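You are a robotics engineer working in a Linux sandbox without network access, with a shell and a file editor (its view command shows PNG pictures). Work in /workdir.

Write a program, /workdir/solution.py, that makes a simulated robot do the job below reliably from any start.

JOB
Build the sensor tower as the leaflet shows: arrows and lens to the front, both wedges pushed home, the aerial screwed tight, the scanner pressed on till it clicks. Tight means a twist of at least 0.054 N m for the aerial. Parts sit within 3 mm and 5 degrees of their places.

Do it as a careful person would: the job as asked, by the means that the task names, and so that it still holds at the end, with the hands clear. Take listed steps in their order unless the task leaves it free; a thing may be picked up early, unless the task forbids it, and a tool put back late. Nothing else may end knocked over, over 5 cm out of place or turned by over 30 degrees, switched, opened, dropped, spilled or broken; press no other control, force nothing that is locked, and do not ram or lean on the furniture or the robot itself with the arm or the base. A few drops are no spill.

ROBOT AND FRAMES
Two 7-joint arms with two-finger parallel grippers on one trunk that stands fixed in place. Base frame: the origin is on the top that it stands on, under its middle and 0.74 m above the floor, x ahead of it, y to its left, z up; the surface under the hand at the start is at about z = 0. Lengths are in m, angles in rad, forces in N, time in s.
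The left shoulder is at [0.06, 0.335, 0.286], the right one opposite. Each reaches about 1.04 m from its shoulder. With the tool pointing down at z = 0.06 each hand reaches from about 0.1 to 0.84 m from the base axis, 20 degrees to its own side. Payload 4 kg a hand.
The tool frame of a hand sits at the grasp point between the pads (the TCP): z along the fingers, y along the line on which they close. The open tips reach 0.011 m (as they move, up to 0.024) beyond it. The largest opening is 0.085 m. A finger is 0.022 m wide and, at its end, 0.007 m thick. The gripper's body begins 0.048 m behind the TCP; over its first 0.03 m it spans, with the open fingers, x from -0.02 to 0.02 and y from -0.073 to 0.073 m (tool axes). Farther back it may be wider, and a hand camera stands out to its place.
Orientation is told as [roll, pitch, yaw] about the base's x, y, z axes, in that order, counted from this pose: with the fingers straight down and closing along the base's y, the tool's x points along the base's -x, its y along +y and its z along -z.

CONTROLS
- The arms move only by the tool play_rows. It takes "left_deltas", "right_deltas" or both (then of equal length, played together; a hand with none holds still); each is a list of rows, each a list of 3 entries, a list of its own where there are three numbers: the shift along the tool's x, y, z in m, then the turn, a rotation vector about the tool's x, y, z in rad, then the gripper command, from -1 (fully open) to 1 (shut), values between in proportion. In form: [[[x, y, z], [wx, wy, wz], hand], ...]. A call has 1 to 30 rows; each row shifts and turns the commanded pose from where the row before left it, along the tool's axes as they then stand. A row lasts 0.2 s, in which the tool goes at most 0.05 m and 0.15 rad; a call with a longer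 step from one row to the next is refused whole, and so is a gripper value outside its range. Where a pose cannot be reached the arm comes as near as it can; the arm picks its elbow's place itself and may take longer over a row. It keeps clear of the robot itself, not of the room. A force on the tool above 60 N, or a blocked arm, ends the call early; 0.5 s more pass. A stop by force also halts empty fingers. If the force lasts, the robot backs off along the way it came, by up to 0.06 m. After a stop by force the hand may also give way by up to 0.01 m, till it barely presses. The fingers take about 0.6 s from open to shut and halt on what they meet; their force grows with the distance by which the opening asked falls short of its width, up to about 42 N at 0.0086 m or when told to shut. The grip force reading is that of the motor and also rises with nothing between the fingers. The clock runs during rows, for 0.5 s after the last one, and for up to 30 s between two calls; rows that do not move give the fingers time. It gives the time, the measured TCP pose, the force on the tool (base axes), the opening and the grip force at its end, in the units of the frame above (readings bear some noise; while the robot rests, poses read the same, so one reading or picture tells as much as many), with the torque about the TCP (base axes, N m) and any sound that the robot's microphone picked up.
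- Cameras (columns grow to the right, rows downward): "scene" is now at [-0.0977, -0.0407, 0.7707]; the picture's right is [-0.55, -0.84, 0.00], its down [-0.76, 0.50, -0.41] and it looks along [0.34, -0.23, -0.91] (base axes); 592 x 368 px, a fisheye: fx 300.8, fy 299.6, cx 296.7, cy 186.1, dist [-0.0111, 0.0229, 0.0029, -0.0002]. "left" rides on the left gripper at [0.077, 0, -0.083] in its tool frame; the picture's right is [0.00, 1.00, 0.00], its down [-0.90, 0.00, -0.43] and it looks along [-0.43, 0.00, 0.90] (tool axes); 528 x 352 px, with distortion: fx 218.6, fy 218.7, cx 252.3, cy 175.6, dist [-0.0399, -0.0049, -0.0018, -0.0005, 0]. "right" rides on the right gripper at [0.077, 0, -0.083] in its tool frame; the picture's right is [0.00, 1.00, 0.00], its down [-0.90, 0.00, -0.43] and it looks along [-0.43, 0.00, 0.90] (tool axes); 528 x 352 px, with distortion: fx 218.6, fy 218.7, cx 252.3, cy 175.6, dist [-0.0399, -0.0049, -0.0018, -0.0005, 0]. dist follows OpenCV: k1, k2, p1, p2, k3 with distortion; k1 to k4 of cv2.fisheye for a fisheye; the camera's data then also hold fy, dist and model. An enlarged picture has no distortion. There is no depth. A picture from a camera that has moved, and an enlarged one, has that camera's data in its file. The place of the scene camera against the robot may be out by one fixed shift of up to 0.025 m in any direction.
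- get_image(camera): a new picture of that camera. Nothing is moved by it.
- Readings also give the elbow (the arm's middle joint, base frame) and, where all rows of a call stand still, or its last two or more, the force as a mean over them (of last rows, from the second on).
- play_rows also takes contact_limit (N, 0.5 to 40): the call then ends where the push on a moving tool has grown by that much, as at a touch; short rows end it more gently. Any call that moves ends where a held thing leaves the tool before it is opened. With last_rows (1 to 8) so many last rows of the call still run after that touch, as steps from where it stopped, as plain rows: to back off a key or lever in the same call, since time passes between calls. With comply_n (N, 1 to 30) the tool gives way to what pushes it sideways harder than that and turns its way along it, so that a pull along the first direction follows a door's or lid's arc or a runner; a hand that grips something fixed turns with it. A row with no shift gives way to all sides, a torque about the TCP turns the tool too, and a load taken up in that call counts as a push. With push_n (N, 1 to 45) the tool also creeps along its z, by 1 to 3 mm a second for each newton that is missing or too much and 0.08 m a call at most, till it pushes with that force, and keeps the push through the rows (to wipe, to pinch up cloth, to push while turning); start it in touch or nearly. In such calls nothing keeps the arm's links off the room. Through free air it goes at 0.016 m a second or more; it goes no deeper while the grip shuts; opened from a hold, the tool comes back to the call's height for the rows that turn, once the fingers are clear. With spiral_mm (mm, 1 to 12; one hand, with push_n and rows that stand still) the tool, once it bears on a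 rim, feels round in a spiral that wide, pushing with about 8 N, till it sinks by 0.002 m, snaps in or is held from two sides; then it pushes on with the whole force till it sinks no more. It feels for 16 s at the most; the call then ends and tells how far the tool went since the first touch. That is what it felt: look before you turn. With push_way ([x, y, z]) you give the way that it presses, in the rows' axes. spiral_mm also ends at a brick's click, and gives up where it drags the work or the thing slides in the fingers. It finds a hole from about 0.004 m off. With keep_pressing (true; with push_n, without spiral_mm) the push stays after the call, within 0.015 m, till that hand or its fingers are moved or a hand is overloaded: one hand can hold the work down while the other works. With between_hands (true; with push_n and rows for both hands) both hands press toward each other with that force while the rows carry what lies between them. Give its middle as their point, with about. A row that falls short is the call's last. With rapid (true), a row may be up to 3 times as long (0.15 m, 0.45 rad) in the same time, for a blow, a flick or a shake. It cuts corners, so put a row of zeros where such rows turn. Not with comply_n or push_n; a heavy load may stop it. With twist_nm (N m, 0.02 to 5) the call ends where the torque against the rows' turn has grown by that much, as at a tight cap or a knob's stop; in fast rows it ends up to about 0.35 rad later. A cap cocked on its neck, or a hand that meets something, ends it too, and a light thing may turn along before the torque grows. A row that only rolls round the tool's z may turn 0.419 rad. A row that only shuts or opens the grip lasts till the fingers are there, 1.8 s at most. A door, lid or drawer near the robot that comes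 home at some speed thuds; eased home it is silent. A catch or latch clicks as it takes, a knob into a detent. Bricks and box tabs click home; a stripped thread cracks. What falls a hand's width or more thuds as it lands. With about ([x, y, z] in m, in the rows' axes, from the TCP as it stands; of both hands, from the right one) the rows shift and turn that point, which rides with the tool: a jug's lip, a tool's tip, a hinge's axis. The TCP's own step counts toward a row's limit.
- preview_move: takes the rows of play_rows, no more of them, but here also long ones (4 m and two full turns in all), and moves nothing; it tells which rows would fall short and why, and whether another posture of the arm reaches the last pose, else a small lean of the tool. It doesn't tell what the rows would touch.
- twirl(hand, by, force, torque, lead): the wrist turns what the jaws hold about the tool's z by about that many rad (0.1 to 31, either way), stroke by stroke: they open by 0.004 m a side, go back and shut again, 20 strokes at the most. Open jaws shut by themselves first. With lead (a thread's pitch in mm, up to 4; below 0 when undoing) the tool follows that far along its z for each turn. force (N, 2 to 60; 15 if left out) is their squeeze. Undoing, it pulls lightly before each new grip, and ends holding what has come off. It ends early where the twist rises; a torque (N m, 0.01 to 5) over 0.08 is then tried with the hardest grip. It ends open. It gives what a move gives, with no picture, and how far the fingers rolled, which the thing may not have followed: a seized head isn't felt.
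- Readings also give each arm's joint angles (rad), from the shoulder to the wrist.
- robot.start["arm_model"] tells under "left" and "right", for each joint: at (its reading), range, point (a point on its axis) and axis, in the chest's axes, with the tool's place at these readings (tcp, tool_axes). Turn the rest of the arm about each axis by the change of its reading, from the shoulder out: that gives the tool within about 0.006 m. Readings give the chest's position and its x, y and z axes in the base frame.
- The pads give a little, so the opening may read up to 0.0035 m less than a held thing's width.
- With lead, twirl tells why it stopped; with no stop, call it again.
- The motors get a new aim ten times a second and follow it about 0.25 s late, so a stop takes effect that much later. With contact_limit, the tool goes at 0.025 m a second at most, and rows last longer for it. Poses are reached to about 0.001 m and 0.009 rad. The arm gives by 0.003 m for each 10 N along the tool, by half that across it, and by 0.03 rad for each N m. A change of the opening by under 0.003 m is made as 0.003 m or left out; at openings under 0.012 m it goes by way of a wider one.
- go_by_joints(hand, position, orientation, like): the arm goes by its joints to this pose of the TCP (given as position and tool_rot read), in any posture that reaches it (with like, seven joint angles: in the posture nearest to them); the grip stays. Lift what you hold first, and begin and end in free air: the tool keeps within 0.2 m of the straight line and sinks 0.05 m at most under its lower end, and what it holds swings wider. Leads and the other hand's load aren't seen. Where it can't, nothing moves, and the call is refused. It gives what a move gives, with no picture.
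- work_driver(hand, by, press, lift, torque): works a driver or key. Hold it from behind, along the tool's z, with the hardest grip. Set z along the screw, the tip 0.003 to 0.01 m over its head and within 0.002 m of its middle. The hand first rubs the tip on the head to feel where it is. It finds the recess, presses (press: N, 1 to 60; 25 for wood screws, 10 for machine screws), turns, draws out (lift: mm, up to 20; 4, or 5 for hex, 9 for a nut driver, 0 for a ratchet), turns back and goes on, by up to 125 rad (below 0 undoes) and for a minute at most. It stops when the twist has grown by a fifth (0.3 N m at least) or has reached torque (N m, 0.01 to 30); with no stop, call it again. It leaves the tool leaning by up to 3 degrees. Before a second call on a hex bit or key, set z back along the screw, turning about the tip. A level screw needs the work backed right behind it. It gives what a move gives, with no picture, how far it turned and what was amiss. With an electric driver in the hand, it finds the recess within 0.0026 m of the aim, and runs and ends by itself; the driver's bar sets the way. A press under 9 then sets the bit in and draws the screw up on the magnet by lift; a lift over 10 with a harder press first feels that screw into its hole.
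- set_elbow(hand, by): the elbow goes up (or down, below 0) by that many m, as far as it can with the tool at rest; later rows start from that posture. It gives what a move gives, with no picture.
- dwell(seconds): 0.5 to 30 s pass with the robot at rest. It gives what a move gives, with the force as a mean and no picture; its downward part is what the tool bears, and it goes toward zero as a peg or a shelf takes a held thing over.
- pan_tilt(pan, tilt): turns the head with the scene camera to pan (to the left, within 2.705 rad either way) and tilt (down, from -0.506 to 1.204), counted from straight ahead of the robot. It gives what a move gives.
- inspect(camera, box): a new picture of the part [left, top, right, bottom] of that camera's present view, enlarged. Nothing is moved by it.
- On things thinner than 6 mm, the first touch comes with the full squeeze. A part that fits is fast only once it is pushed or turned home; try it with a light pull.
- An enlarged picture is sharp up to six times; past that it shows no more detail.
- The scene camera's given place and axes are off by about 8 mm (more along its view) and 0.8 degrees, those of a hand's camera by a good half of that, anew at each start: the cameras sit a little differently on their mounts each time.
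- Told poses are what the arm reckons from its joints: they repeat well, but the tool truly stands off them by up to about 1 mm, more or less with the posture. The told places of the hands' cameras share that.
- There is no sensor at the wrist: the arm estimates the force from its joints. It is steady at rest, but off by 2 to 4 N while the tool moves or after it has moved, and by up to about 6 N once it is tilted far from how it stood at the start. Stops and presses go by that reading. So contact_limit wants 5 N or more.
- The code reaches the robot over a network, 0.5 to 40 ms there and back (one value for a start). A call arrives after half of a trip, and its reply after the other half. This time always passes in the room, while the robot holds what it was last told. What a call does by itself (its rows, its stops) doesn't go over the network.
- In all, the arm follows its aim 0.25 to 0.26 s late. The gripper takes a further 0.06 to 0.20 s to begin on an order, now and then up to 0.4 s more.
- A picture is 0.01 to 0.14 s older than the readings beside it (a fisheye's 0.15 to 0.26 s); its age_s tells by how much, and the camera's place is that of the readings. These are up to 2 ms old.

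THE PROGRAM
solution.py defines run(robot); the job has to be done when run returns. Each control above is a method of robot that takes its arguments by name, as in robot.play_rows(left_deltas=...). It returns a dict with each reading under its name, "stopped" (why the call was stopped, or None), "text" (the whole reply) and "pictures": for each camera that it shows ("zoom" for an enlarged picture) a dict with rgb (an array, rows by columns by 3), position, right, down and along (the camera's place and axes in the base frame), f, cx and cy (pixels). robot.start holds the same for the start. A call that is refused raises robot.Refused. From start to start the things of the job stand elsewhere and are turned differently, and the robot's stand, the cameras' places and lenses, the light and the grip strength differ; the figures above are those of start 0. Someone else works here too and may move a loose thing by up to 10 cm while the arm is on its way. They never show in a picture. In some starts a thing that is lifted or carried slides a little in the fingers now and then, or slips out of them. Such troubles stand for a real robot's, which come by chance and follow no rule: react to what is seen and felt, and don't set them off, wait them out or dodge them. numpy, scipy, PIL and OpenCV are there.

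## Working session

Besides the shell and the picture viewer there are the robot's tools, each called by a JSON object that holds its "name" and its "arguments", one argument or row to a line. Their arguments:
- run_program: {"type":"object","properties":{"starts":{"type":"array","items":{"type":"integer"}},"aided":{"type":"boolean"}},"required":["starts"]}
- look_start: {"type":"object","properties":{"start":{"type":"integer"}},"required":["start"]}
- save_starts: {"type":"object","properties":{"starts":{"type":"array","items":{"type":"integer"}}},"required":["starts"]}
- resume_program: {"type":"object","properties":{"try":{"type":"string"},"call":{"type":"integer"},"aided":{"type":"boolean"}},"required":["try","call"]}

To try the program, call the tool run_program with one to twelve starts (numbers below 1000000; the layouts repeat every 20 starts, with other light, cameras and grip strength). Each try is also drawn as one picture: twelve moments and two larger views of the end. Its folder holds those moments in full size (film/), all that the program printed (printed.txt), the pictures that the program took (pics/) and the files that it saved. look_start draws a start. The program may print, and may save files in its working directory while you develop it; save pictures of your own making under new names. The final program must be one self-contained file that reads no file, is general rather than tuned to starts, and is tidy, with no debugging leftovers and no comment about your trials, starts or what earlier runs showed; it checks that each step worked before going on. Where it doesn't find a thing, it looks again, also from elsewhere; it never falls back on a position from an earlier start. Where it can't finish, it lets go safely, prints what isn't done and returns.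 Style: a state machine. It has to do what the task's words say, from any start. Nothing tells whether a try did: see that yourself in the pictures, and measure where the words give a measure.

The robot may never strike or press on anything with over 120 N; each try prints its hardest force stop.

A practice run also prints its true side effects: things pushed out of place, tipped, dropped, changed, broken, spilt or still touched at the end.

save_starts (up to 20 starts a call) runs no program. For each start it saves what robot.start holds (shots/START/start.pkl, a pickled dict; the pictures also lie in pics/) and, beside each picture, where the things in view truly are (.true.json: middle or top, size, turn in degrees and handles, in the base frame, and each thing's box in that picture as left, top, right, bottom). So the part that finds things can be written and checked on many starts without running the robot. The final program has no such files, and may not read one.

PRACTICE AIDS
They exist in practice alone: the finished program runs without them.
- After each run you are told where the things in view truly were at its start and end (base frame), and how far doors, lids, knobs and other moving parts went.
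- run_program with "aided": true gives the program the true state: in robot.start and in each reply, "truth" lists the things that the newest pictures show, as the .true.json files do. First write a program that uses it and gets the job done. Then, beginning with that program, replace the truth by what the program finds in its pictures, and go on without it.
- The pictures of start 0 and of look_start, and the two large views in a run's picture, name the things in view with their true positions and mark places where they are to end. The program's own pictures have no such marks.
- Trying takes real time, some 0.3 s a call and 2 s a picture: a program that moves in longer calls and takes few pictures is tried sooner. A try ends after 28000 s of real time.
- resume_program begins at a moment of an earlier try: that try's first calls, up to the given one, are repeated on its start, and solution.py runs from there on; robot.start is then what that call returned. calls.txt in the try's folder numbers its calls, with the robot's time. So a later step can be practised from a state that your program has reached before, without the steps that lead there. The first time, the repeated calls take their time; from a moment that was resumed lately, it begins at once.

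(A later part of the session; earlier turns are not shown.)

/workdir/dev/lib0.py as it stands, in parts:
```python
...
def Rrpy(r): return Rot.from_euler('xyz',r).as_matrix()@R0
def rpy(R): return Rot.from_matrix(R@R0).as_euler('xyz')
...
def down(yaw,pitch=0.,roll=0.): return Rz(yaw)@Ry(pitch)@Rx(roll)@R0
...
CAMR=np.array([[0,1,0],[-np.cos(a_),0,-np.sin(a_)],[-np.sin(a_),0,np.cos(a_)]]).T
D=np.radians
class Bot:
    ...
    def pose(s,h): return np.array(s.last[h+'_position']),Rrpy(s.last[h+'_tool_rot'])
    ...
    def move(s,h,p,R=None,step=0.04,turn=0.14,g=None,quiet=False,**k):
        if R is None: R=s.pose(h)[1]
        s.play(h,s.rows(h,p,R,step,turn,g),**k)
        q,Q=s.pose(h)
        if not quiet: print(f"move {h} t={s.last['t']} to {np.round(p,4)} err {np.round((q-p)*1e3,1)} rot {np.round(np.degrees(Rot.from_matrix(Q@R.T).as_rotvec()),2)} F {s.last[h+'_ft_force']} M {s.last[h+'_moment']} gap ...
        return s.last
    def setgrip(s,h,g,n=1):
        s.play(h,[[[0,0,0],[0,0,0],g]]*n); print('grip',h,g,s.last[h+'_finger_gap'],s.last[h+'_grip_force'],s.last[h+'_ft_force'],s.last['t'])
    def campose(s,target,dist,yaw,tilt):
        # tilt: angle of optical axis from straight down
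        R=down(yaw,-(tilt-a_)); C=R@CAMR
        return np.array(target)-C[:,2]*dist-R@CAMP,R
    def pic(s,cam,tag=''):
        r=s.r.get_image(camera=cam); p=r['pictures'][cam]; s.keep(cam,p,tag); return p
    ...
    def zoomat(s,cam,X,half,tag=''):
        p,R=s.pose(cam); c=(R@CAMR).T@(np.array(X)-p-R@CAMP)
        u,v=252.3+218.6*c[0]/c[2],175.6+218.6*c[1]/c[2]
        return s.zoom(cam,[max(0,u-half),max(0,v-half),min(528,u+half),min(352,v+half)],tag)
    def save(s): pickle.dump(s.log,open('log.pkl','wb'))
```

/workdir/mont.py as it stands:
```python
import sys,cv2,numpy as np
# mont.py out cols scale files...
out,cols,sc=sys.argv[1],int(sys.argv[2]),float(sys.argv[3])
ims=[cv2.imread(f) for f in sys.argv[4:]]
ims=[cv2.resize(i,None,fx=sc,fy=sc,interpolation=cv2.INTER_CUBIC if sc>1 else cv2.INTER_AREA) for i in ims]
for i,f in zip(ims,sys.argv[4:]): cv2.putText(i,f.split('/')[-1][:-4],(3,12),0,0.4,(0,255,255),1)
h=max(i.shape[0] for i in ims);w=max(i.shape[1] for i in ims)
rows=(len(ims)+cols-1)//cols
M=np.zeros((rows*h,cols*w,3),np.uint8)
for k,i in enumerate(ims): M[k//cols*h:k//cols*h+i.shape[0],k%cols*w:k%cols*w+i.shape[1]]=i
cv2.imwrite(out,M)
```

View /workdir/m.png

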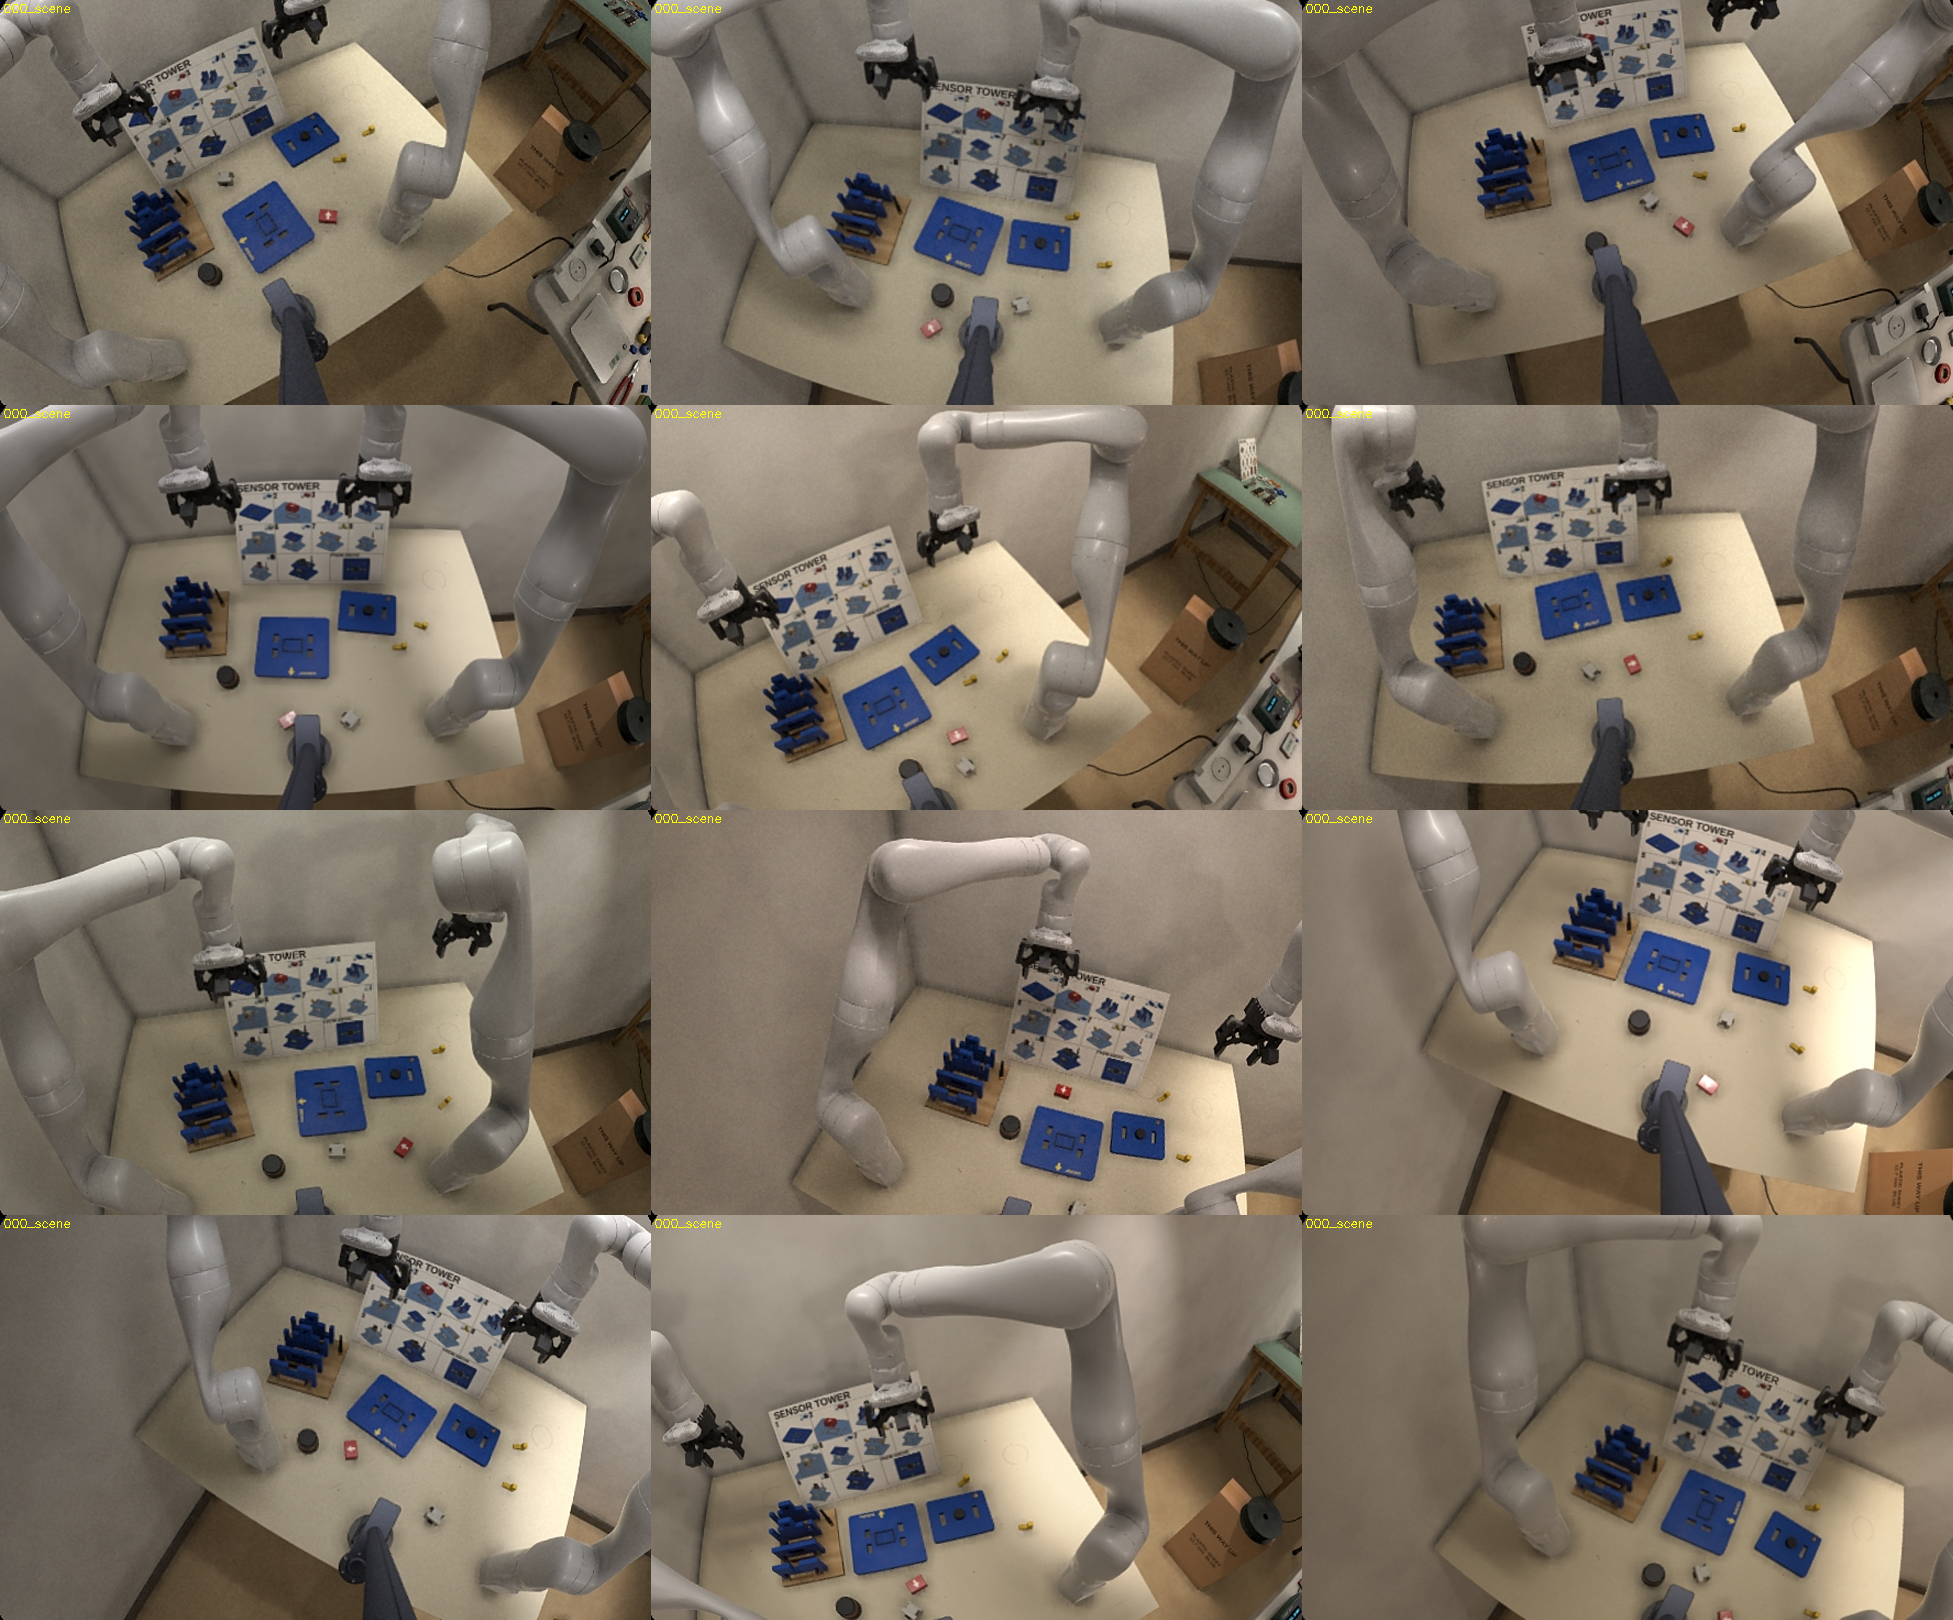

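View /workdir/m2.png

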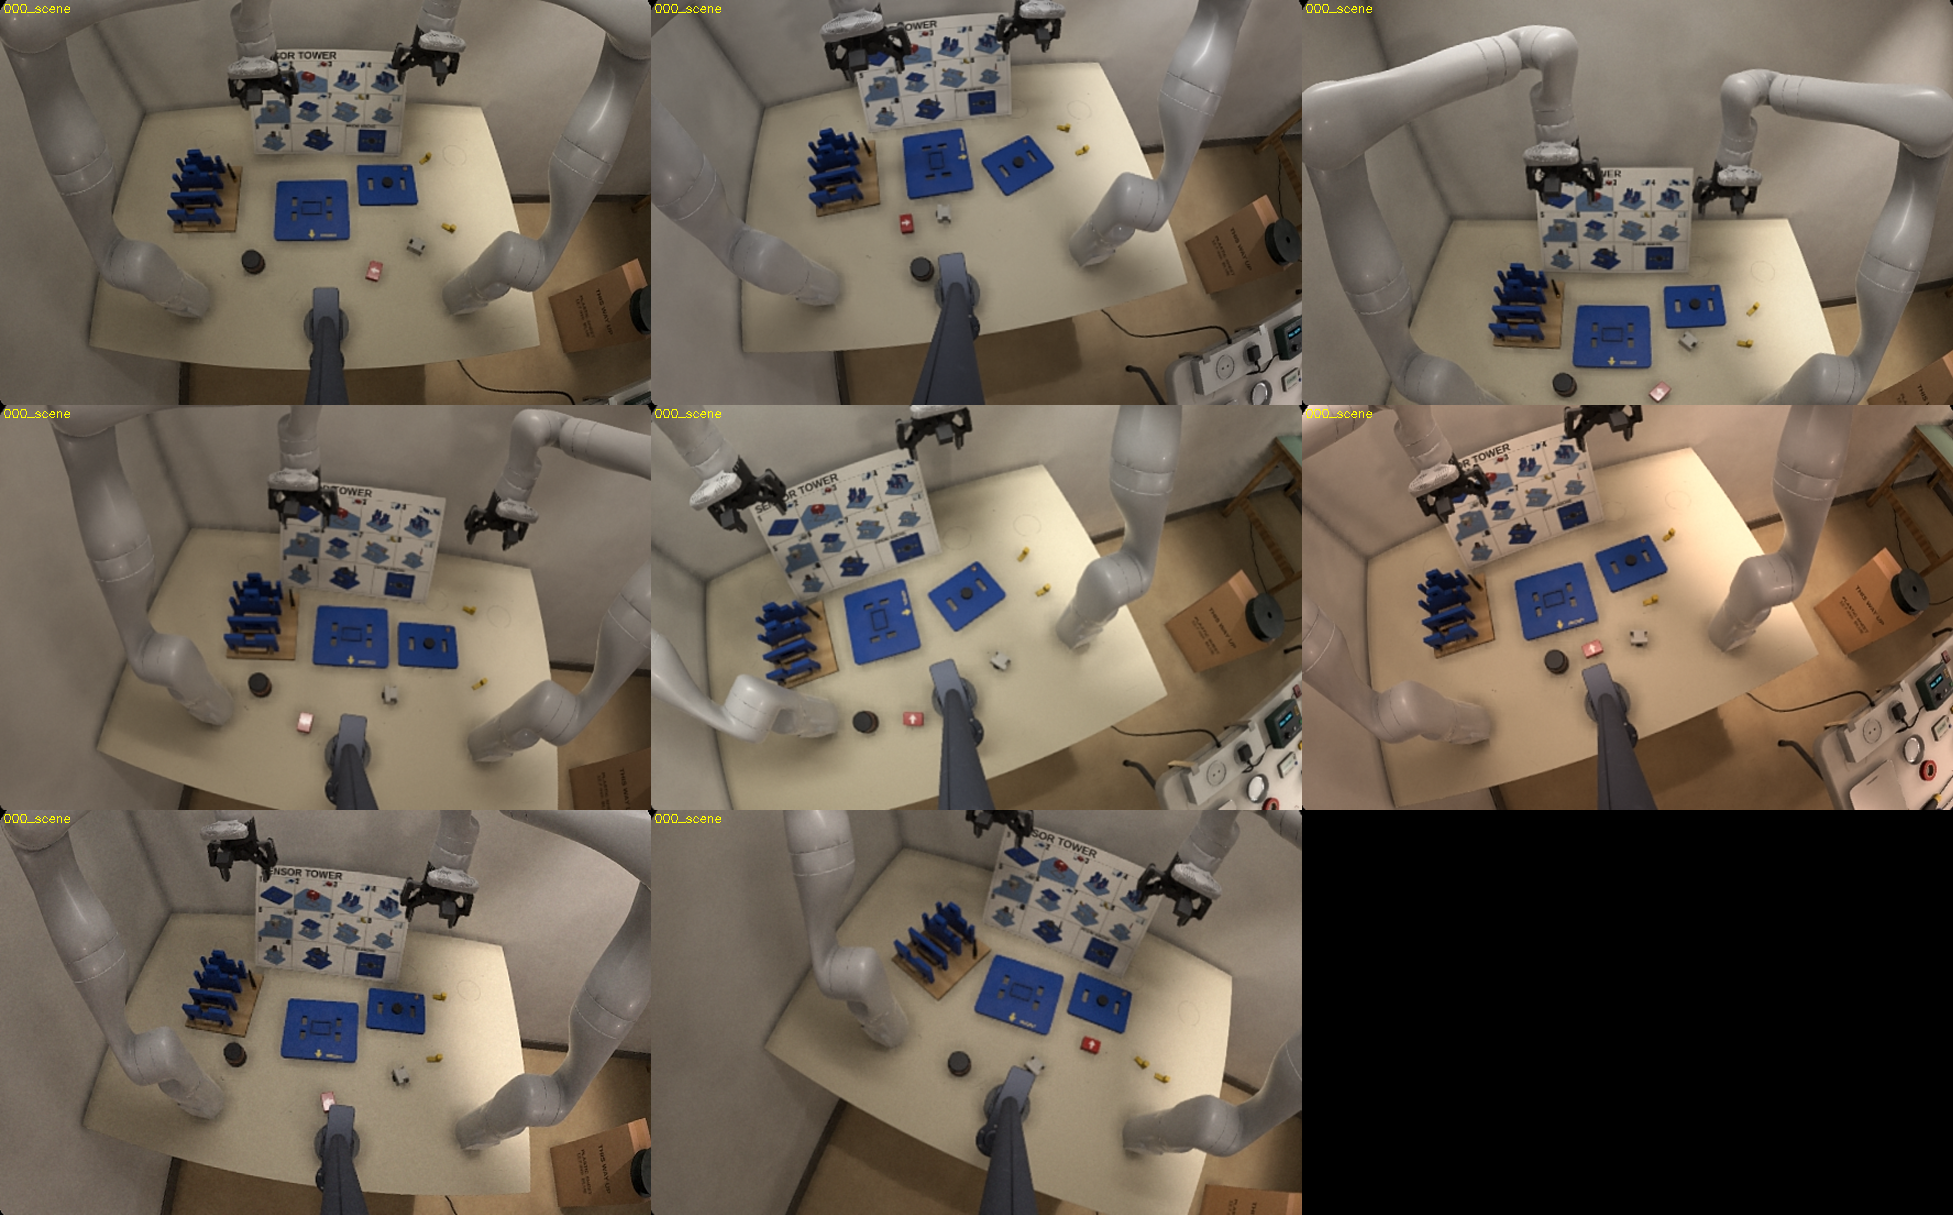

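```bash
cd /workdir; cat > dev/kin0.py <<'E'
def rodr(w):
    return cv2.Rodrigues(np.asarray(w,float))[0]
class Kin:
    def __init__(s,start,h):
        m=start['arm_model'][h]; c=np.array(start['chest position'])
        s.at=np.array(m['at']); s.lim=np.array(m['range']); s.pt=np.array(m['point'])+c
        s.ax=np.array(m['axis']); s.ax/=np.linalg.norm(s.ax,axis=1)[:,None]
        s.tcp=np.array(m['tcp'])+c; U,_,V=np.linalg.svd(np.array(m['tool_axes']).T); s.R=U@V; s.h=h
    def fk(s,q):
        R=np.eye(3); t=np.zeros(3); P=[];A=[]
        for i in range(7):
            P.append(R@s.pt[i]+t); A.append(R@s.ax[i])
            Q=rodr(s.ax[i]*(q[i]-s.at[i])); t=t+R@(s.pt[i]-Q@s.pt[i]); R=R@Q
        return R@s.tcp+t,R@s.R,np.array(P),np.array(A)
    def ik(s,p,R,q3=0.):
        w=np.array(p)-R[:,2]*0.3095-s.pt[1]; az=np.arctan2(w[1],w[0])
        r=np.hypot(w[0],w[1]); d=np.clip(np.linalg.norm(w),0.15,0.73)
        q4=np.arccos((d*d-0.4208**2-0.3143**2)/(2*0.4208*0.3143))
        q2=np.pi/2-np.arctan2(w[2],r)-np.arccos((0.4208**2+d*d-0.3143**2)/(2*0.4208*d))
        q=np.array([az*s.ax[0,2],q2,q3,q4,0,np.pi-q2-q4,0]); fr=[0,1,3,4,5,6]
        _,Q,_,A=s.fk(q); q[6]=np.arctan2(np.cross(Q[:,0],R[:,0])@A[6],Q[:,0]@R[:,0])
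        for it in range(60):
            x,Q,P,A=s.fk(q); e=np.r_[p-x,0.3*Rot.from_matrix(R@Q.T).as_rotvec()]
            if np.linalg.norm(e)<1e-4: break
            J=np.r_[np.cross(A,x-P).T,0.3*A.T][:,fr]
            dq=np.linalg.solve(J.T@J+1e-5*np.eye(6),J.T@e); q[fr]+=dq*min(1,0.4/np.abs(dq).max())
        q=(q+np.pi)%(2*np.pi)-np.pi
        ok=np.linalg.norm(e)<1e-3 and np.all(q>s.lim[:,0]+0.01) and np.all(q<s.lim[:,1]-0.01)
        return q,ok
def go(b,h,p,R):
    k=Kin(b.r.start,h) if not hasattr(b,'kin') else b.kin[h]
    for q3 in (0,-0.4,0.4,-0.8,0.8):
        q,ok=k.ik(np.array(p),R,q3)
        if ok: break
    if not ok: print('NO IK',h,p,np.round(q,2)); return False
    try:
        b.last=b.r.go_by_joints(hand=h,position=list(map(float,p)),orientation=rpy(R).tolist(),like=q.tolist())
    except b.r.Refused as e:
        print('REFUSED',h,np.round(p,3),np.round(q,2),e); return False
    x,Q=b.pose(h)
    print(f"go {h} t={b.last['t']} {np.round(p,3)} err {np.round((x-p)*1e3,1)} rot {np.round(np.degrees(Rot.from_matrix(Q@R.T).as_rotvec()),2)} dq {np.round(b.last[h+'_joint angles']-q,2)} q {np.round(q,2)} F {b.last[h+'_ft_force']} {b.last['stopped']}")
    return True
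E
cat > t1.py <<'E'
exec(open('dev/lib0.py').read()); exec(open('dev/kin0.py').read())
st=pickle.load(open('shots/1/start.pkl','rb'))
for f in ['004','005']:
  log=pickle.load(open(f'runs/{f}_start1/log.pkl','rb'))
  for e in log[::2]:
    r=e['read']
    for h in ['left','right']:
        k=Kin(st,h); x,Q,P,A=k.fk(r[h+'_joint angles'])
        R=Rrpy(r[h+'_tool_rot'])
        q,ok=k.ik(np.array(r[h+'_position']),R)
        s=''
        if e['cam']==h:
            p=e['pic']; C=np.array([p['right'],p['down'],p['along']]).T
            s=(np.round(R.T@(p['position']-r[h+'_position'])*1e3,2),np.round(np.degrees(Rot.from_matrix(CAMR.T@R.T@C).as_rotvec()),2))
        if e['cam']==h: print(h,np.round((x-r[h+'_position'])*1e3,1),np.round(np.degrees(Rot.from_matrix(Q@R.T).as_rotvec()),2),np.round(q,2),ok,s)
E
python3 t1.py
```

```text
right [ 0.  -0.3  0.2] [ 0.04  0.03 -0.05] [ 0.86  0.73  0.    1.36 -0.34  1.36  2.4 ] True (array([ 76.15,  -0.33, -82.78]), array([-0.07,  0.03,  0.12]))
right [ 0.1 -0.1  0.3] [0.03 0.07 0.02] [1.33 0.52 0.   1.83 0.23 0.76 1.65] True (array([ 76.33,  -0.22, -82.86]), array([ 0.  , -0.01,  0.03]))
right [-0.3  0.4  0.2] [0.06 0.03 0.03] [1.4  0.22 0.   2.52 0.8  0.47 1.01] True (array([ 76.64,  -0.32, -82.48]), array([-0.06, -0.06,  0.04]))
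right [ 0.3 -0.6  0. ] [-0.17 -0.05 -0.01] [ 0.1   0.53  0.    2.25 -0.08  0.8   3.1 ] False (array([ 76.16,  -0.16, -82.86]), array([-0.13, -0.17,  0.01]))
right [ 0.2 -0.5 -0.1] [ 0.01 -0.09  0.18] [ 1.08  0.37  0.    2.35 -0.44  0.59  2.46] True (array([ 76.38,  -0.5 , -82.51]), array([-0.08, -0.05,  0.05]))
left [ 0.3 -0.2  0.2] [-0.02  0.01  0.06] [-0.06 -0.35  0.    2.37 -0.01  1.07 -3.07] False (array([ 7.671e+01, -5.000e-02, -8.319e+01]), array([-0.06, -0.05,  0.06]))
left [ 0.2 -0.4  0.2] [-0.07 -0.05  0.13] [ 0.68 -0.03  0.    2.2   0.22  1.14  0.78] True (array([ 77.03,   0.48, -83.01]), array([ 0.03, -0.1 , -0.04]))
left [-0.8  0.2  0.1] [-0.05  0.09 -0.01] [ 0.81  0.23  0.    2.53 -0.65  0.58 -0.74] False (array([ 76.91,  -0.15, -82.9 ]), array([ 0.  , -0.  ,  0.12]))
left [-0.2  0.1 -0.1] [-0.01  0.07 -0.06] [-0.13 -0.08  0.    2.33 -0.01  0.9   1.78] True (array([ 76.78,   0.22, -83.06]), array([-0.03, -0.07,  0.07]))
left [ 0.2 -0.1  0.2] [-0.04 -0.08 -0.08] [0.88 0.05 0.   2.02 0.   1.06 2.26] True (array([ 77.25,   0.25, -83.33]), array([-0.11, -0.15,  0.03]))
right [ 0.1 -0.2 -0.4] [-0.05  0.06 -0.04] [ 0.18  0.06  0.    2.56 -1.43  0.9  -0.77] False (array([ 76.87,  -0.66, -82.81]), array([-0.  , -0.07, -0.05]))
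right [ 0.1 -0.2 -0.4] [-0.05  0.06 -0.04] [ 0.18  0.06  0.    2.56 -1.43  0.9  -0.77] False (array([ 76.87,  -0.66, -82.81]), array([-0.  , -0.07, -0.05]))
left [0.5 0.2 0.2] [ 0.05 -0.12  0.03] [-0.19 -0.08  0.    2.55 -0.01  0.68  1.84] False (array([ 76.77,   0.25, -82.96]), array([-0.05, -0.17, -0.03]))
left [-0.4  0.1 -0. ] [ 0.01  0.11 -0.02] [0.88 0.09 0.   2.06 0.01 1.   2.26] True (array([ 77.  ,   0.15, -83.2 ]), array([-0.03, -0.08,  0.1 ]))
right [ 0.2 -0.2 -0.4] [-0.05  0.02 -0.01] [ 0.18  0.06  0.    2.56 -1.43  0.9  -0.77] False (array([ 76.82,  -0.64, -82.73]), array([ 0.  , -0.07, -0.06]))
left [0.4 0.3 0. ] [ 0.11 -0.07 -0.04] [ 0.06 -0.25  0.    2.55 -0.    0.84  1.58] False (array([ 76.96,   0.36, -82.95]), array([-0.  , -0.13,  0.08]))
left [-0.2 -0.4  0.1] [-0.1   0.07 -0.06] [0.88 0.09 0.   2.06 0.   1.   2.26] True (array([ 76.87,   0.28, -83.15]), array([-0.1 , -0.12,  0.03]))
right [-0.2 -0.  -0.2] [-0.06 -0.05  0.06] [ 0.18  0.06  0.    2.56 -1.43  0.9  -0.77] False (array([ 76.87,  -0.66, -82.81]), array([ 0.01, -0.08, -0.06]))
left [-0.3  0.2 -0.1] [-0.07 -0.02  0.  ] [ 0.29  0.08  0.    2.35 -0.    0.72  1.36] True (array([ 76.59,   0.24, -83.1 ]), array([ 0.07, -0.16, -0.04]))
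left [-0.1 -0.2  0.4] [ 0.  -0.1 -0. ] [0.88 0.08 0.   2.06 0.   1.   2.27] True (array([ 77.22,   0.31, -83.18]), array([-0.09, -0.15,  0.08]))
right [-0.2 -0.  -0.3] [-0.05  0.04 -0.  ] [ 0.18  0.06  0.    2.56 -1.43  0.9  -0.77] False (array([ 76.95,  -0.67, -82.75]), array([ 0.  , -0.08, -0.06]))
```

```bash
cd /workdir; cat > dev/e3.py <<'E'
def run(robot):
    b=Bot(robot)
    L,R_='left','right'
    B=np.array([0.229,-0.056,0.016])
    park={L:[0.30,0.33,0.33],R_:[0.30,-0.42,0.33]}
    for h in park: go(b,h,park[h],down(D(90) if h==L else D(-90)))
    for h,sg in ((R_,-1),(L,1)):
        for yaw,tilt,d in [(0,0,0.27),(0,30,0.24),(60,30,0.24),(90,5,0.22),(120,35,0.25),(180,30,0.25),(180,0,0.22),(240,30,0.25)]:
            p,R=b.campose(B,d,D(sg*yaw),D(tilt))
            if go(b,h,p,R): b.zoomat(h,B,100,'cal')
        go(b,h,park[h],down(D(90*sg)))
    # panels
    X=np.array([0.36,0.06,0.21])
    p,R=b.campose(X,0.24,D(90),D(70))
    go(b,R_,p,R)
    yaw=D(90)
    for name,c,z,off in [('wall',[0.375,0.195],0.135,0),('rear',[0.325,0.195],0.08,0),('front',[0.275,0.195],0.08,-0.03)]:
        g=np.array([c[0],c[1]+off,z])
        go(b,L,g+[0,0,0.15],down(yaw))
        b.setgrip(L,0.3)
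        b.move(L,g,step=0.02,R=down(yaw))
        b.setgrip(L,1)
        b.move(L,g+[0,0,0.15],step=0.02,R=down(yaw))
        go(b,L,X+[off*(-1)*(-1),0,0.06 if name=='wall' else 0.03],down(0))
        b.zoomat(L,b.pose(L)[0]+[-0.03,0,-0.04],70,name+'_held')
        b.zoomat(R_,X,75,name+'_side')
        for dx in(-0.035,0.035):
            for dz in ((-0.03,0.03) if name=='wall' else (0,)):
                b.zoomat(R_,X+[dx,0,dz],42,name+'_side')
        go(b,L,g+[0,0,0.15],down(yaw))
        b.move(L,g+[0,0,0.03],down(yaw))
        b.move(L,g,down(yaw),step=0.01,contact_limit=10)
        b.setgrip(L,0.3)
        b.move(L,g+[0,0,0.15],down(yaw))
    # gripper from the side
    go(b,L,X+[0,0.06,-0.03],down(0)); b.setgrip(L,-1); b.pic(R_,'grip'); b.zoomat(R_,X+[0,0.06,0.02],80,'grip')
    go(b,L,X+[0,0.06,-0.03],down(D(90))); b.zoomat(R_,X+[0,0.06,0.02],80,'grip')
    b.setgrip(L,0.3); b.zoomat(R_,X+[0,0.06,0.0],60,'grip')
    b.setgrip(L,1); b.zoomat(R_,X+[0,0.06,0.0],60,'grip')
    b.setgrip(L,-1)
    go(b,L,park[L],down(D(90)))
    # column
    for yy in (-0.2,0.0):
        p,R=b.campose([0,0,0.15],0.42,D(180+(-35 if yy else 0)),D(65)); 
        if go(b,R_,p,R): b.pic(R_,'column')
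    b.save()
E
cat dev/lib0.py dev/kin0.py dev/e3.py > solution.py
```

```text
(no output)
```

{"name": "run_program", "arguments": {
  "starts": [0],
  "aided": true
}}

```text
start 0: the program ran to its end; ended at 185 s after 100 calls; force stops 0; side effects: none; picture: runs/006_start0/film.png
truly, at the start (base frame, m): tower base middle [0.229, -0.056, 0.011], turned -177.0 degrees; gyro module middle [0.167, -0.197, 0.011], turned 52.0 degrees; tabbed side wall middle [0.375, 0.195, 0.07], turned -90.0 degrees; tabbed side wall middle [0.425, 0.195, 0.07], turned -90.0 degrees; notched front panel middle [0.275, 0.195, 0.047], turned -90.0 degrees; windowed rear panel middle [0.325, 0.195, 0.047], turned -90.0 degrees; camera middle [0.406, -0.02, 0.015], turned -122.0 degrees; roof plate middle [0.405, -0.272, 0.012], turned -88.0 degrees; wedge middle [0.294, -0.314, 0.013], turned -118.0 degrees; wedge middle [0.328, -0.436, 0.013], turned -97.0 degrees; laser scanner middle [0.189, 0.128, 0.024], turned -82.0 degrees; aerial middle [0.4, 0.103, 0.055], turned -90.0 degrees; leaflet middle [0.584, -0.055, 0.133], turned -90.0 degrees; panel holder middle [0.35, 0.18, 0.017], turned -90.0 degrees
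truly, at the end (base frame, m): tower base middle [0.229, -0.056, 0.011], turned -177.0 degrees; gyro module middle [0.167, -0.197, 0.011], turned 52.0 degrees; tabbed side wall middle [0.376, 0.195, 0.07], turned -90.0 degrees; tabbed side wall middle [0.427, 0.194, 0.07], turned -90.0 degrees; notched front panel middle [0.276, 0.195, 0.047], turned -90.0 degrees; windowed rear panel middle [0.326, 0.194, 0.047], turned -90.0 degrees; camera middle [0.406, -0.02, 0.015], turned -122.0 degrees; roof plate middle [0.405, -0.272, 0.012], turned -88.0 degrees; wedge middle [0.294, -0.314, 0.013], turned -118.0 degrees; wedge middle [0.328, -0.436, 0.013], turned -97.0 degrees; laser scanner middle [0.189, 0.128, 0.024], turned -82.0 degrees; aerial middle [0.401, 0.102, 0.055], turned -90.0 degrees; panel holder middle [0.351, 0.18, 0.017], turned -90.0 degrees; leaflet middle [0.584, -0.055, 0.133], turned -90.0 degrees
it has an f, cx and cy of its own (354, 528, 3) 916.8 125.6 174.9
front_side 4.19 times; it has an f, cx and cy of its own (354, 528, 3) 916.8 395.9 179.1
go left t=157.0 [0.275 0.165 0.23 ] err [-0.3  0.2 -0.2] rot [-0.29  0.   -0.22] dq [ 0.02 -0.    0.02  0.   -0.   -0.01  0.01] q [ 0.65  0.01  0.    2.12 -0.    1.01  0.92] F [-2.0, 0.0, -1.1] None
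move left t=158.1 to [0.275 0.165 0.11 ] err [0.2 0.6 0.6] rot [0.29 0.12 0.3 ] F [-0.7, 1.3, -1.2] M [-0.14, -0.03, 0.1] gap 0.0129 gf 41.7 q [0.656, 0.272, 0.005, 2.337, 0.005, 0.536, 0.909]
move left t=159.8 to [0.275 0.165 0.08 ] err [ 0.7 -0.6 -0.2] rot [-0.06  0.   -0.22] F [0.6, 1.4, -1.1] M [-0.3, 0.03, 0.25] gap 0.0129 gf 42.0 q [0.642, 0.363, -0.007, 2.379, 0.003, 0.398, 0.922]
grip left 0.3 0.0296 0.1 [-2.0, 0.8, -0.5] 160.8
move left t=162.1 to [0.275 0.165 0.23 ] err [-0.6  0.1  1.1] rot [-0.23 -0.23 -0.16] F [-3.1, 0.3, -1.0] M [-0.03, -0.38, 0.0] gap 0.0296 gf 0.2 q [0.618, 0.005, -0.031, 2.122, -0.002, 1.009, 0.925]
go left t=167.4 [0.36 0.12 0.18] err [0.2 0.2 0.2] rot [-0.17  0.11  0.23] dq [-0.04  0.   -0.04 -0.    0.01  0.   -0.01] q [ 0.61  0.3   0.    1.96 -0.    0.89  2.53] F [-3.0, 0.5, -0.9] None
grip left -1 0.0851 0.1 [-3.0, 0.4, -0.9] 168.7
grip 2.18 times; it has an f, cx and cy of its own (354, 528, 3) 476.4 264.3 110.7
go left t=173.9 [0.36 0.12 0.18] err [ 0.4 -0.2 -0.4] rot [-0.11  0.11  0.07] dq [ 0.    0.    0.    0.   -0.   -0.    0.01] q [ 0.61  0.3   0.    1.96 -0.    0.89  0.96] F [-1.5, 0.1, 0.0] None
grip 2.18 times; it has an f, cx and cy of its own (354, 528, 3) 476.4 264.3 110.7
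grip left 0.3 0.0296 0.1 [-1.4, -0.1, 0.0] 175.2
grip 2.93 times; it has an f, cx and cy of its own (354, 528, 3) 640.3 261.7 130.9
grip left 1 0.0 33.7 [-1.4, -0.1, 0.1] 176.4
grip 2.93 times; it has an f, cx and cy of its own (354, 528, 3) 640.3 261.7 130.9
grip left -1 0.0851 0.1 [-1.4, 0.0, -0.1] 178.1
go left t=180.6 [0.3  0.33 0.33] err [ 0.3  0.5 -0.3] rot [0.   0.   0.07] dq [ 0.01  0.    0.01 -0.    0.    0.   -0.  ] q [-0.01 -0.16  0.    1.93 -0.    1.37  1.58] F [-1.4, 1.8, -0.6] None
go right t=183.0 [ 0.22  -0.154  0.312] err [ 0.2 -0.1 -0.1] rot [ 0.11  0.15 -0.21] dq [-0.02  0.   -0.01 -0.   -0.    0.   -0.  ] q [ 0.19  0.12  0.    1.95 -0.47  1.58 -0.68] F [1.9, 3.2, 1.0] None
go right t=185.3 [ 0.268 -0.     0.312] err [-0.   0.3 -0.6] rot [-0.13 -0.04 -0.21] dq [-0.01  0.   -0.02 -0.    0.01 -0.   -0.01] q [ 0.68  0.56  0.    1.31 -0.43  1.82 -0.67] F [-1.0, 1.2, 0.2] None
```

```bash
cd /workdir; grep -v times runs/006_start0/printed.txt | cut -c1-200 | head -50; P=$(ls runs/006_start0/pics/*.png | grep -v 000_); python3 mont.py m.png 4 0.9 $(echo "$P" | head -16);  python3 mont.py m2.png 4 0.9 $(echo "$P" | tail -n +17)
```

```text
go left t=3.0 [0.3  0.33 0.33] err [-0.1  0.   0.1] rot [-0.11  0.11  0.01] dq [-0.01  0.   -0.   -0.   -0.    0.    0.  ] q [-0.01 -0.16  0.    1.93 -0.    1.37  1.58] F [0.3, -1.1, -0.5] None
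go right t=7.6 [ 0.3  -0.42  0.33] err [-0.2  0.  -0.3] rot [0.11 0.   0.22] dq [-0.04  0.   -0.03  0.   -0.   -0.    0.01] q [-0.36 -0.12  0.    1.9  -0.    1.37  1.93] F [1.2, 1.3, 0.0] None
go right t=10.8 [ 0.263 -0.056  0.178] err [-0.6  0.5 -0.4] rot [-0.1   0.02 -0.12] dq [-0.03  0.   -0.04 -0.    0.01 -0.01 -0.02] q [ 0.68  0.48  0.    1.79 -0.29  1.24  2.61] F [-0.7, -0.5, 0.8] Non
go right t=13.7 [ 0.192 -0.056  0.147] err [-0.2 -0.4  0. ] rot [-0.   -0.01 -0.06] dq [-0.02 -0.   -0.02  0.    0.01 -0.   -0.01] q [1.19 0.22 0.   2.22 0.12 0.67 1.86] F [1.0, -0.8, 0.6] None
go right t=17.2 [ 0.211 -0.024  0.147] err [0.3 0.1 0.2] rot [0.04 0.15 0.12] dq [ 0.01 -0.    0.02  0.   -0.01  0.    0.01] q [1.17 0.33 0.   2.05 0.09 0.81 0.87] F [-0.5, 0.3, 0.2] None
go right t=20.6 [ 0.229 -0.08   0.13 ] err [0.3 0.  0.3] rot [0.03 0.21 0.07] dq [-0.05  0.   -0.05 -0.01  0.02 -0.   -0.02] q [ 0.69  0.18  0.    2.48 -0.86  0.36  1.67] F [0.4, 2.8, 0.4] None
go right t=26.0 [ 0.256 -0.009  0.152] err [ 0.2  0.1 -0.9] rot [0.01 0.12 0.18] dq [ 0.02  0.    0.03 -0.   -0.01 -0.    0.02] q [1.02 0.46 0.   1.82 0.   1.03 0.02] F [0.5, 0.1, 0.8] None
go right t=29.1 [ 0.271 -0.056  0.156] err [ 0.1 -0.   0.2] rot [-0.11  0.01  0.04] dq [ 0.01  0.    0.01 -0.   -0.    0.    0.  ] q [ 0.86  0.33  0.    2.02 -0.08  0.85 -0.8 ] F [-0.7, 1.9, 0.7] None
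go right t=34.0 [ 0.195 -0.056  0.128] err [-0.1 -0.5 -0.1] rot [-0.21  0.1  -0.01] dq [ 0.    0.    0.   -0.   -0.01 -0.    0.01] q [ 1.56  0.31  0.    2.35  0.81  0.64 -2.25] F [0.1, -0.7, 0.6] None
go right t=37.4 [ 0.25  -0.092  0.156] err [-0.   0.  -0.3] rot [ 0.21 -0.01 -0.03] dq [-0.01 -0.   -0.01  0.   -0.   -0.    0.  ] q [ 0.82  0.21  0.    2.2  -0.12  0.71 -1.78] F [-1.2, -0.7, -0.5] No
go right t=48.8 [ 0.3  -0.42  0.33] err [0.3 0.1 0.3] rot [ 0.11 -0.11 -0.3 ] dq [ 0.04 -0.    0.03  0.    0.    0.   -0.01] q [-0.36 -0.12  0.    1.9  -0.    1.37  1.93] F [0.2, 0.9, 0.0] None
go left t=51.8 [ 0.263 -0.056  0.178] err [ 0.1 -0.2  0.2] rot [ 0.05 -0.1   0.09] dq [-0.04  0.   -0.07 -0.    0.04 -0.01 -0.04] q [ 0.85  0.63  0.    1.51 -0.34  1.32  2.43] F [1.0, 1.2, 0.2] None
go left t=54.3 [ 0.192 -0.056  0.147] err [ 0.3 -0.2  0.4] rot [0.11 0.11 0.3 ] dq [ 0.02  0.    0.02 -0.   -0.01  0.01  0.01] q [1.29 0.42 0.   1.9  0.11 0.8  1.77] F [-1.1, 0.4, -0.7] None
go left t=57.9 [ 0.211 -0.088  0.147] err [ 0.4  0.1 -0.2] rot [-0.14  0.21 -0.  ] dq [-0.   -0.    0.    0.   -0.01 -0.    0.01] q [1.26 0.53 0.   1.7  0.07 0.96 0.79] F [-1.5, 1.7, -2.0] None
go left t=60.6 [ 0.229 -0.032  0.13 ] err [-0.3  0.4 -0.1] rot [-0.2  -0.16  0.07] dq [-0.01 -0.   -0.02  0.01  0.   -0.01 -0.  ] q [ 0.98  0.33  0.    2.24 -0.64  0.33  1.17] F [-1.8, -0.9, -0.6] Non
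go left t=65.0 [ 0.256 -0.103  0.152] err [-0.2  0.2 -0.4] rot [-0.01 -0.    0.21] dq [-0.01  0.   -0.02  0.    0.01 -0.   -0.01] q [ 1.13  0.66  0.    1.46 -0.02  1.19 -0.08] F [-0.7, -0.2, 0.2] None
go left t=68.2 [ 0.271 -0.056  0.156] err [-0.3  0.3 -0.3] rot [-0.11  0.29 -0.2 ] dq [ 0.    0.    0.01  0.   -0.01  0.    0.01] q [ 1.02  0.5   0.    1.72 -0.08  0.96 -0.97] F [0.0, 0.7, -1.0] None
go left t=72.1 [ 0.195 -0.056  0.128] err [ 0.  -0.1 -0.2] rot [-0.16  0.1   0.19] dq [ 0.01 -0.    0.02  0.   -0.01 -0.01  0.01] q [ 1.56  0.49  0.    2.01  0.67  0.76 -2.08] F [-1.7, -0.3, -0.8] Non
go left t=75.0 [ 0.25  -0.02   0.156] err [-0.4 -0.2  0.3] rot [ 0.15  0.04 -0.22] dq [-0.    0.   -0.01 -0.    0.    0.   -0.  ] q [ 1.02  0.38  0.    1.94 -0.1   0.79 -2.  ] F [0.9, 1.0, 1.0] None
go left t=86.0 [0.3  0.33 0.33] err [ 0.5 -0.1 -0.2] rot [-0.12  0.29  0.18] dq [ 0.01  0.    0.01 -0.    0.    0.   -0.01] q [-0.01 -0.16  0.    1.93 -0.    1.37  1.58] F [0.7, 0.2, -0.1] None
go right t=95.6 [ 0.36  -0.052  0.287] err [-0.1  0.1 -0.2] rot [ 0.11 -0.29  0.02] dq [-0.06 -0.   -0.06  0.    0.   -0.01  0.  ] q [ 0.2   0.14  0.    2.1  -0.97  0.99 -1.17] F [-0.7, 0.9, 2.8] None
go left t=97.6 [0.375 0.195 0.285] err [ 0.2 -0.4 -0.2] rot [-0.    0.29  0.18] dq [-0.02  0.   -0.02 -0.01  0.    0.01 -0.  ] q [ 0.4   0.11  0.    1.81 -0.    1.22  1.17] F [-1.1, 0.4, -1.0] None
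grip left 0.3 0.03 0.0 [-1.0, 0.0, -0.5] 98.9
move left t=101.0 to [0.375 0.195 0.135] err [ 0.8  0.2 -0.3] rot [ 0.23 -0.17 -0.33] F [-0.8, 1.2, -1.6] M [-0.09, -0.2, 0.16] gap 0.03 gf 0.1 q [0.375, 0.337, -0.035, 2.098, 0.024, 0.707, 1.148]
grip left 1 0.0129 42.4 [-0.9, 0.6, -1.1] 102.2
move left t=104.3 to [0.375 0.195 0.285] err [-1.3  0.4  1.1] rot [-0.17 -0.23  0.01] F [-1.3, -0.8, -2.8] M [0.16, -0.13, 0.11] gap 0.0129 gf 41.5 q [0.353, 0.108, -0.052, 1.815, 0.005, 1.215, 1.164]
go left t=108.5 [0.36 0.06 0.27] err [ 0.3 -0.3 -0.1] rot [-0.11  0.    0.  ] dq [-0.05  0.   -0.06 -0.    0.01 -0.   -0.02] q [ 0.73  0.26  0.    1.67 -0.    1.2   2.41] F [-1.8, 1.4, -2.8] None
go left t=112.8 [0.375 0.195 0.285] err [-0.1  0.4 -0.4] rot [-0.11  0.11 -0.1 ] dq [ 0.06 -0.    0.08  0.   -0.01  0.    0.02] q [ 0.4   0.11  0.    1.81 -0.    1.22  1.17] F [-0.7, -0.1, -3.5] None
move left t=114.0 to [0.375 0.195 0.165] err [ 0.5 -0.6  1. ] rot [ 0.12 -0.4   0.18] F [0.1, 0.8, -1.1] M [-0.15, 0.0, 0.15] gap 0.0129 gf 41.9 q [0.393, 0.274, -0.017, 2.054, 0.014, 0.81, 1.148]
move left t=115.7 to [0.375 0.195 0.135] err [-0.4  0.4  0.2] rot [0.   0.   0.13] F [0.5, 1.1, 0.9] M [-0.24, -0.23, 0.2] gap 0.0129 gf 41.5 q [0.384, 0.335, -0.021, 2.098, 0.012, 0.709, 1.155]
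grip left 0.3 0.0303 0.1 [-1.2, 1.5, 0.0] 116.6
move left t=117.9 to [0.375 0.195 0.285] err [ 0.8  0.1 -0. ] rot [-0.11  0.11 -0.22] F [-0.5, 1.0, -0.8] M [-0.25, -0.02, 0.01] gap 0.0303 gf 0.0 q [0.361, 0.117, -0.04, 1.81, 0.002, 1.215, 1.171]
go left t=119.2 [0.325 0.195 0.23 ] err [-0.1  0.  -0.1] rot [ 0.    0.17 -0.22] dq [-0.07  0.   -0.08 -0.    0.01  0.   -0.  ] q [ 0.47  0.07  0.    2.05 -0.    1.01  1.1 ] F [-0.3, 0.2, 0.0] None
grip left 0.3 0.0303 0.0 [-0.4, 0.2, 0.0] 119.9
move left t=122.0 to [0.325 0.195 0.08 ] err [-2.2  0.2  1.3] rot [ 0.   -1.09  0.18] F [-6.5, 1.1, 6.3] M [-0.15, -0.74, 0.2] gap 0.03 gf 0.0 q [0.476, 0.384, -0.003, 2.323, 0.028, 0.417, 1.063]
grip left 1 0.0126 42.2 [-2.7, 0.4, 4.6] 123.2
move left t=125.3 to [0.325 0.195 0.23 ] err [ 1.2 -0.4 -0.9] rot [-0.    0.57  0.18] F [-0.8, -0.5, -2.0] M [0.05, -0.09, 0.12] gap 0.0126 gf 41.5 q [0.426, 0.084, -0.037, 2.046, -0.002, 1.023, 1.107
go left t=129.7 [0.36 0.06 0.24] err [-0.2 -0.2  0.3] rot [0.17 0.   0.29] dq [ 0.    0.    0.   -0.    0.    0.   -0.01] q [ 0.73  0.29  0.    1.74 -0.    1.11  2.41] F [-0.5, 0.2, -1.5] None
go left t=134.3 [0.325 0.195 0.23 ] err [ 0.   0.1 -0.5] rot [-0.   -0.11 -0.16] dq [ 0.03 -0.    0.03  0.   -0.   -0.    0.01] q [ 0.47  0.07  0.    2.05 -0.    1.01  1.1 ] F [0.3, 1.2, -0.9] None
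move left t=135.4 to [0.325 0.195 0.11 ] err [-0.8  0.7  0.7] rot [ 0.   -0.11  0.24] F [-2.0, -0.3, -2.8] M [0.05, -0.21, 0.3] gap 0.0126 gf 42.2 q [0.48, 0.311, 0.017, 2.271, -0.01, 0.559, 1.112]
STOP stopped in row 4 (left hand): the force on the tool changed by as much as was asked; the commanded pose now lies on the row's line, as far along as the tool got
move left t=137.5 to [0.325 0.195 0.08 ] err [ 0.3 -0.7  1.7] rot [-0.11 -0.29  0.01] F [-3.2, 0.5, -0.8] M [-0.11, -0.69, 0.26] gap 0.0126 gf 41.4 q [0.476, 0.391, 0.01, 2.304, -0.009, 0.44, 1.112]
grip left 0.3 0.03 0.0 [-3.0, -1.1, -0.8] 138.6
move left t=140.1 to [0.325 0.195 0.23 ] err [2.  1.4 0.7] rot [-0.29  0.29  0.13] F [-0.5, -1.0, 0.7] M [0.07, 0.08, 0.19] gap 0.0303 gf 0.1 q [0.452, 0.077, 0.0, 2.047, -0.007, 1.021, 1.121]
go left t=141.3 [0.275 0.165 0.23 ] err [0.  0.  0.2] rot [ 0.29 -0.11  0.13] dq [-0.09  0.   -0.1  -0.01  0.01  0.   -0.01] q [ 0.65  0.01  0.    2.12 -0.    1.01  0.92] F [-1.0, 0.0, 1.0] None
grip left 0.3 0.0303 0.1 [-0.9, 0.2, 0.0] 142.0
move left t=144.2 to [0.275 0.165 0.08 ] err [-0.4 -0.6 -0.5] rot [-0.23  0.17  0.13] F [-1.4, 1.1, -1.3] M [-0.16, -0.3, 0.27] gap 0.0303 gf 0.0 q [0.63, 0.365, -0.021, 2.381, 0.005, 0.396, 0.915]
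grip left 1 0.0129 42.1 [-0.8, -0.7, -0.8] 145.2
move left t=147.4 to [0.275 0.165 0.23 ] err [-0.7 -0.8  0.4] rot [0.23 0.   0.07] F [-2.1, 0.5, -2.4] M [-0.11, -0.33, 0.03] gap 0.0129 gf 41.8 q [0.607, 0.014, -0.051, 2.115, 0.003, 1.014, 0.909]
go left t=152.2 [0.33 0.06 0.24] err [ 0.   0.3 -0.1] rot [-0.    0.11  0.11] dq [-0.04  0.   -0.04 -0.    0.01 -0.   -0.01] q [ 0.78  0.25  0.    1.8  -0.    1.09  2.36] F [-1.0, 1.4, -0.1] None
```

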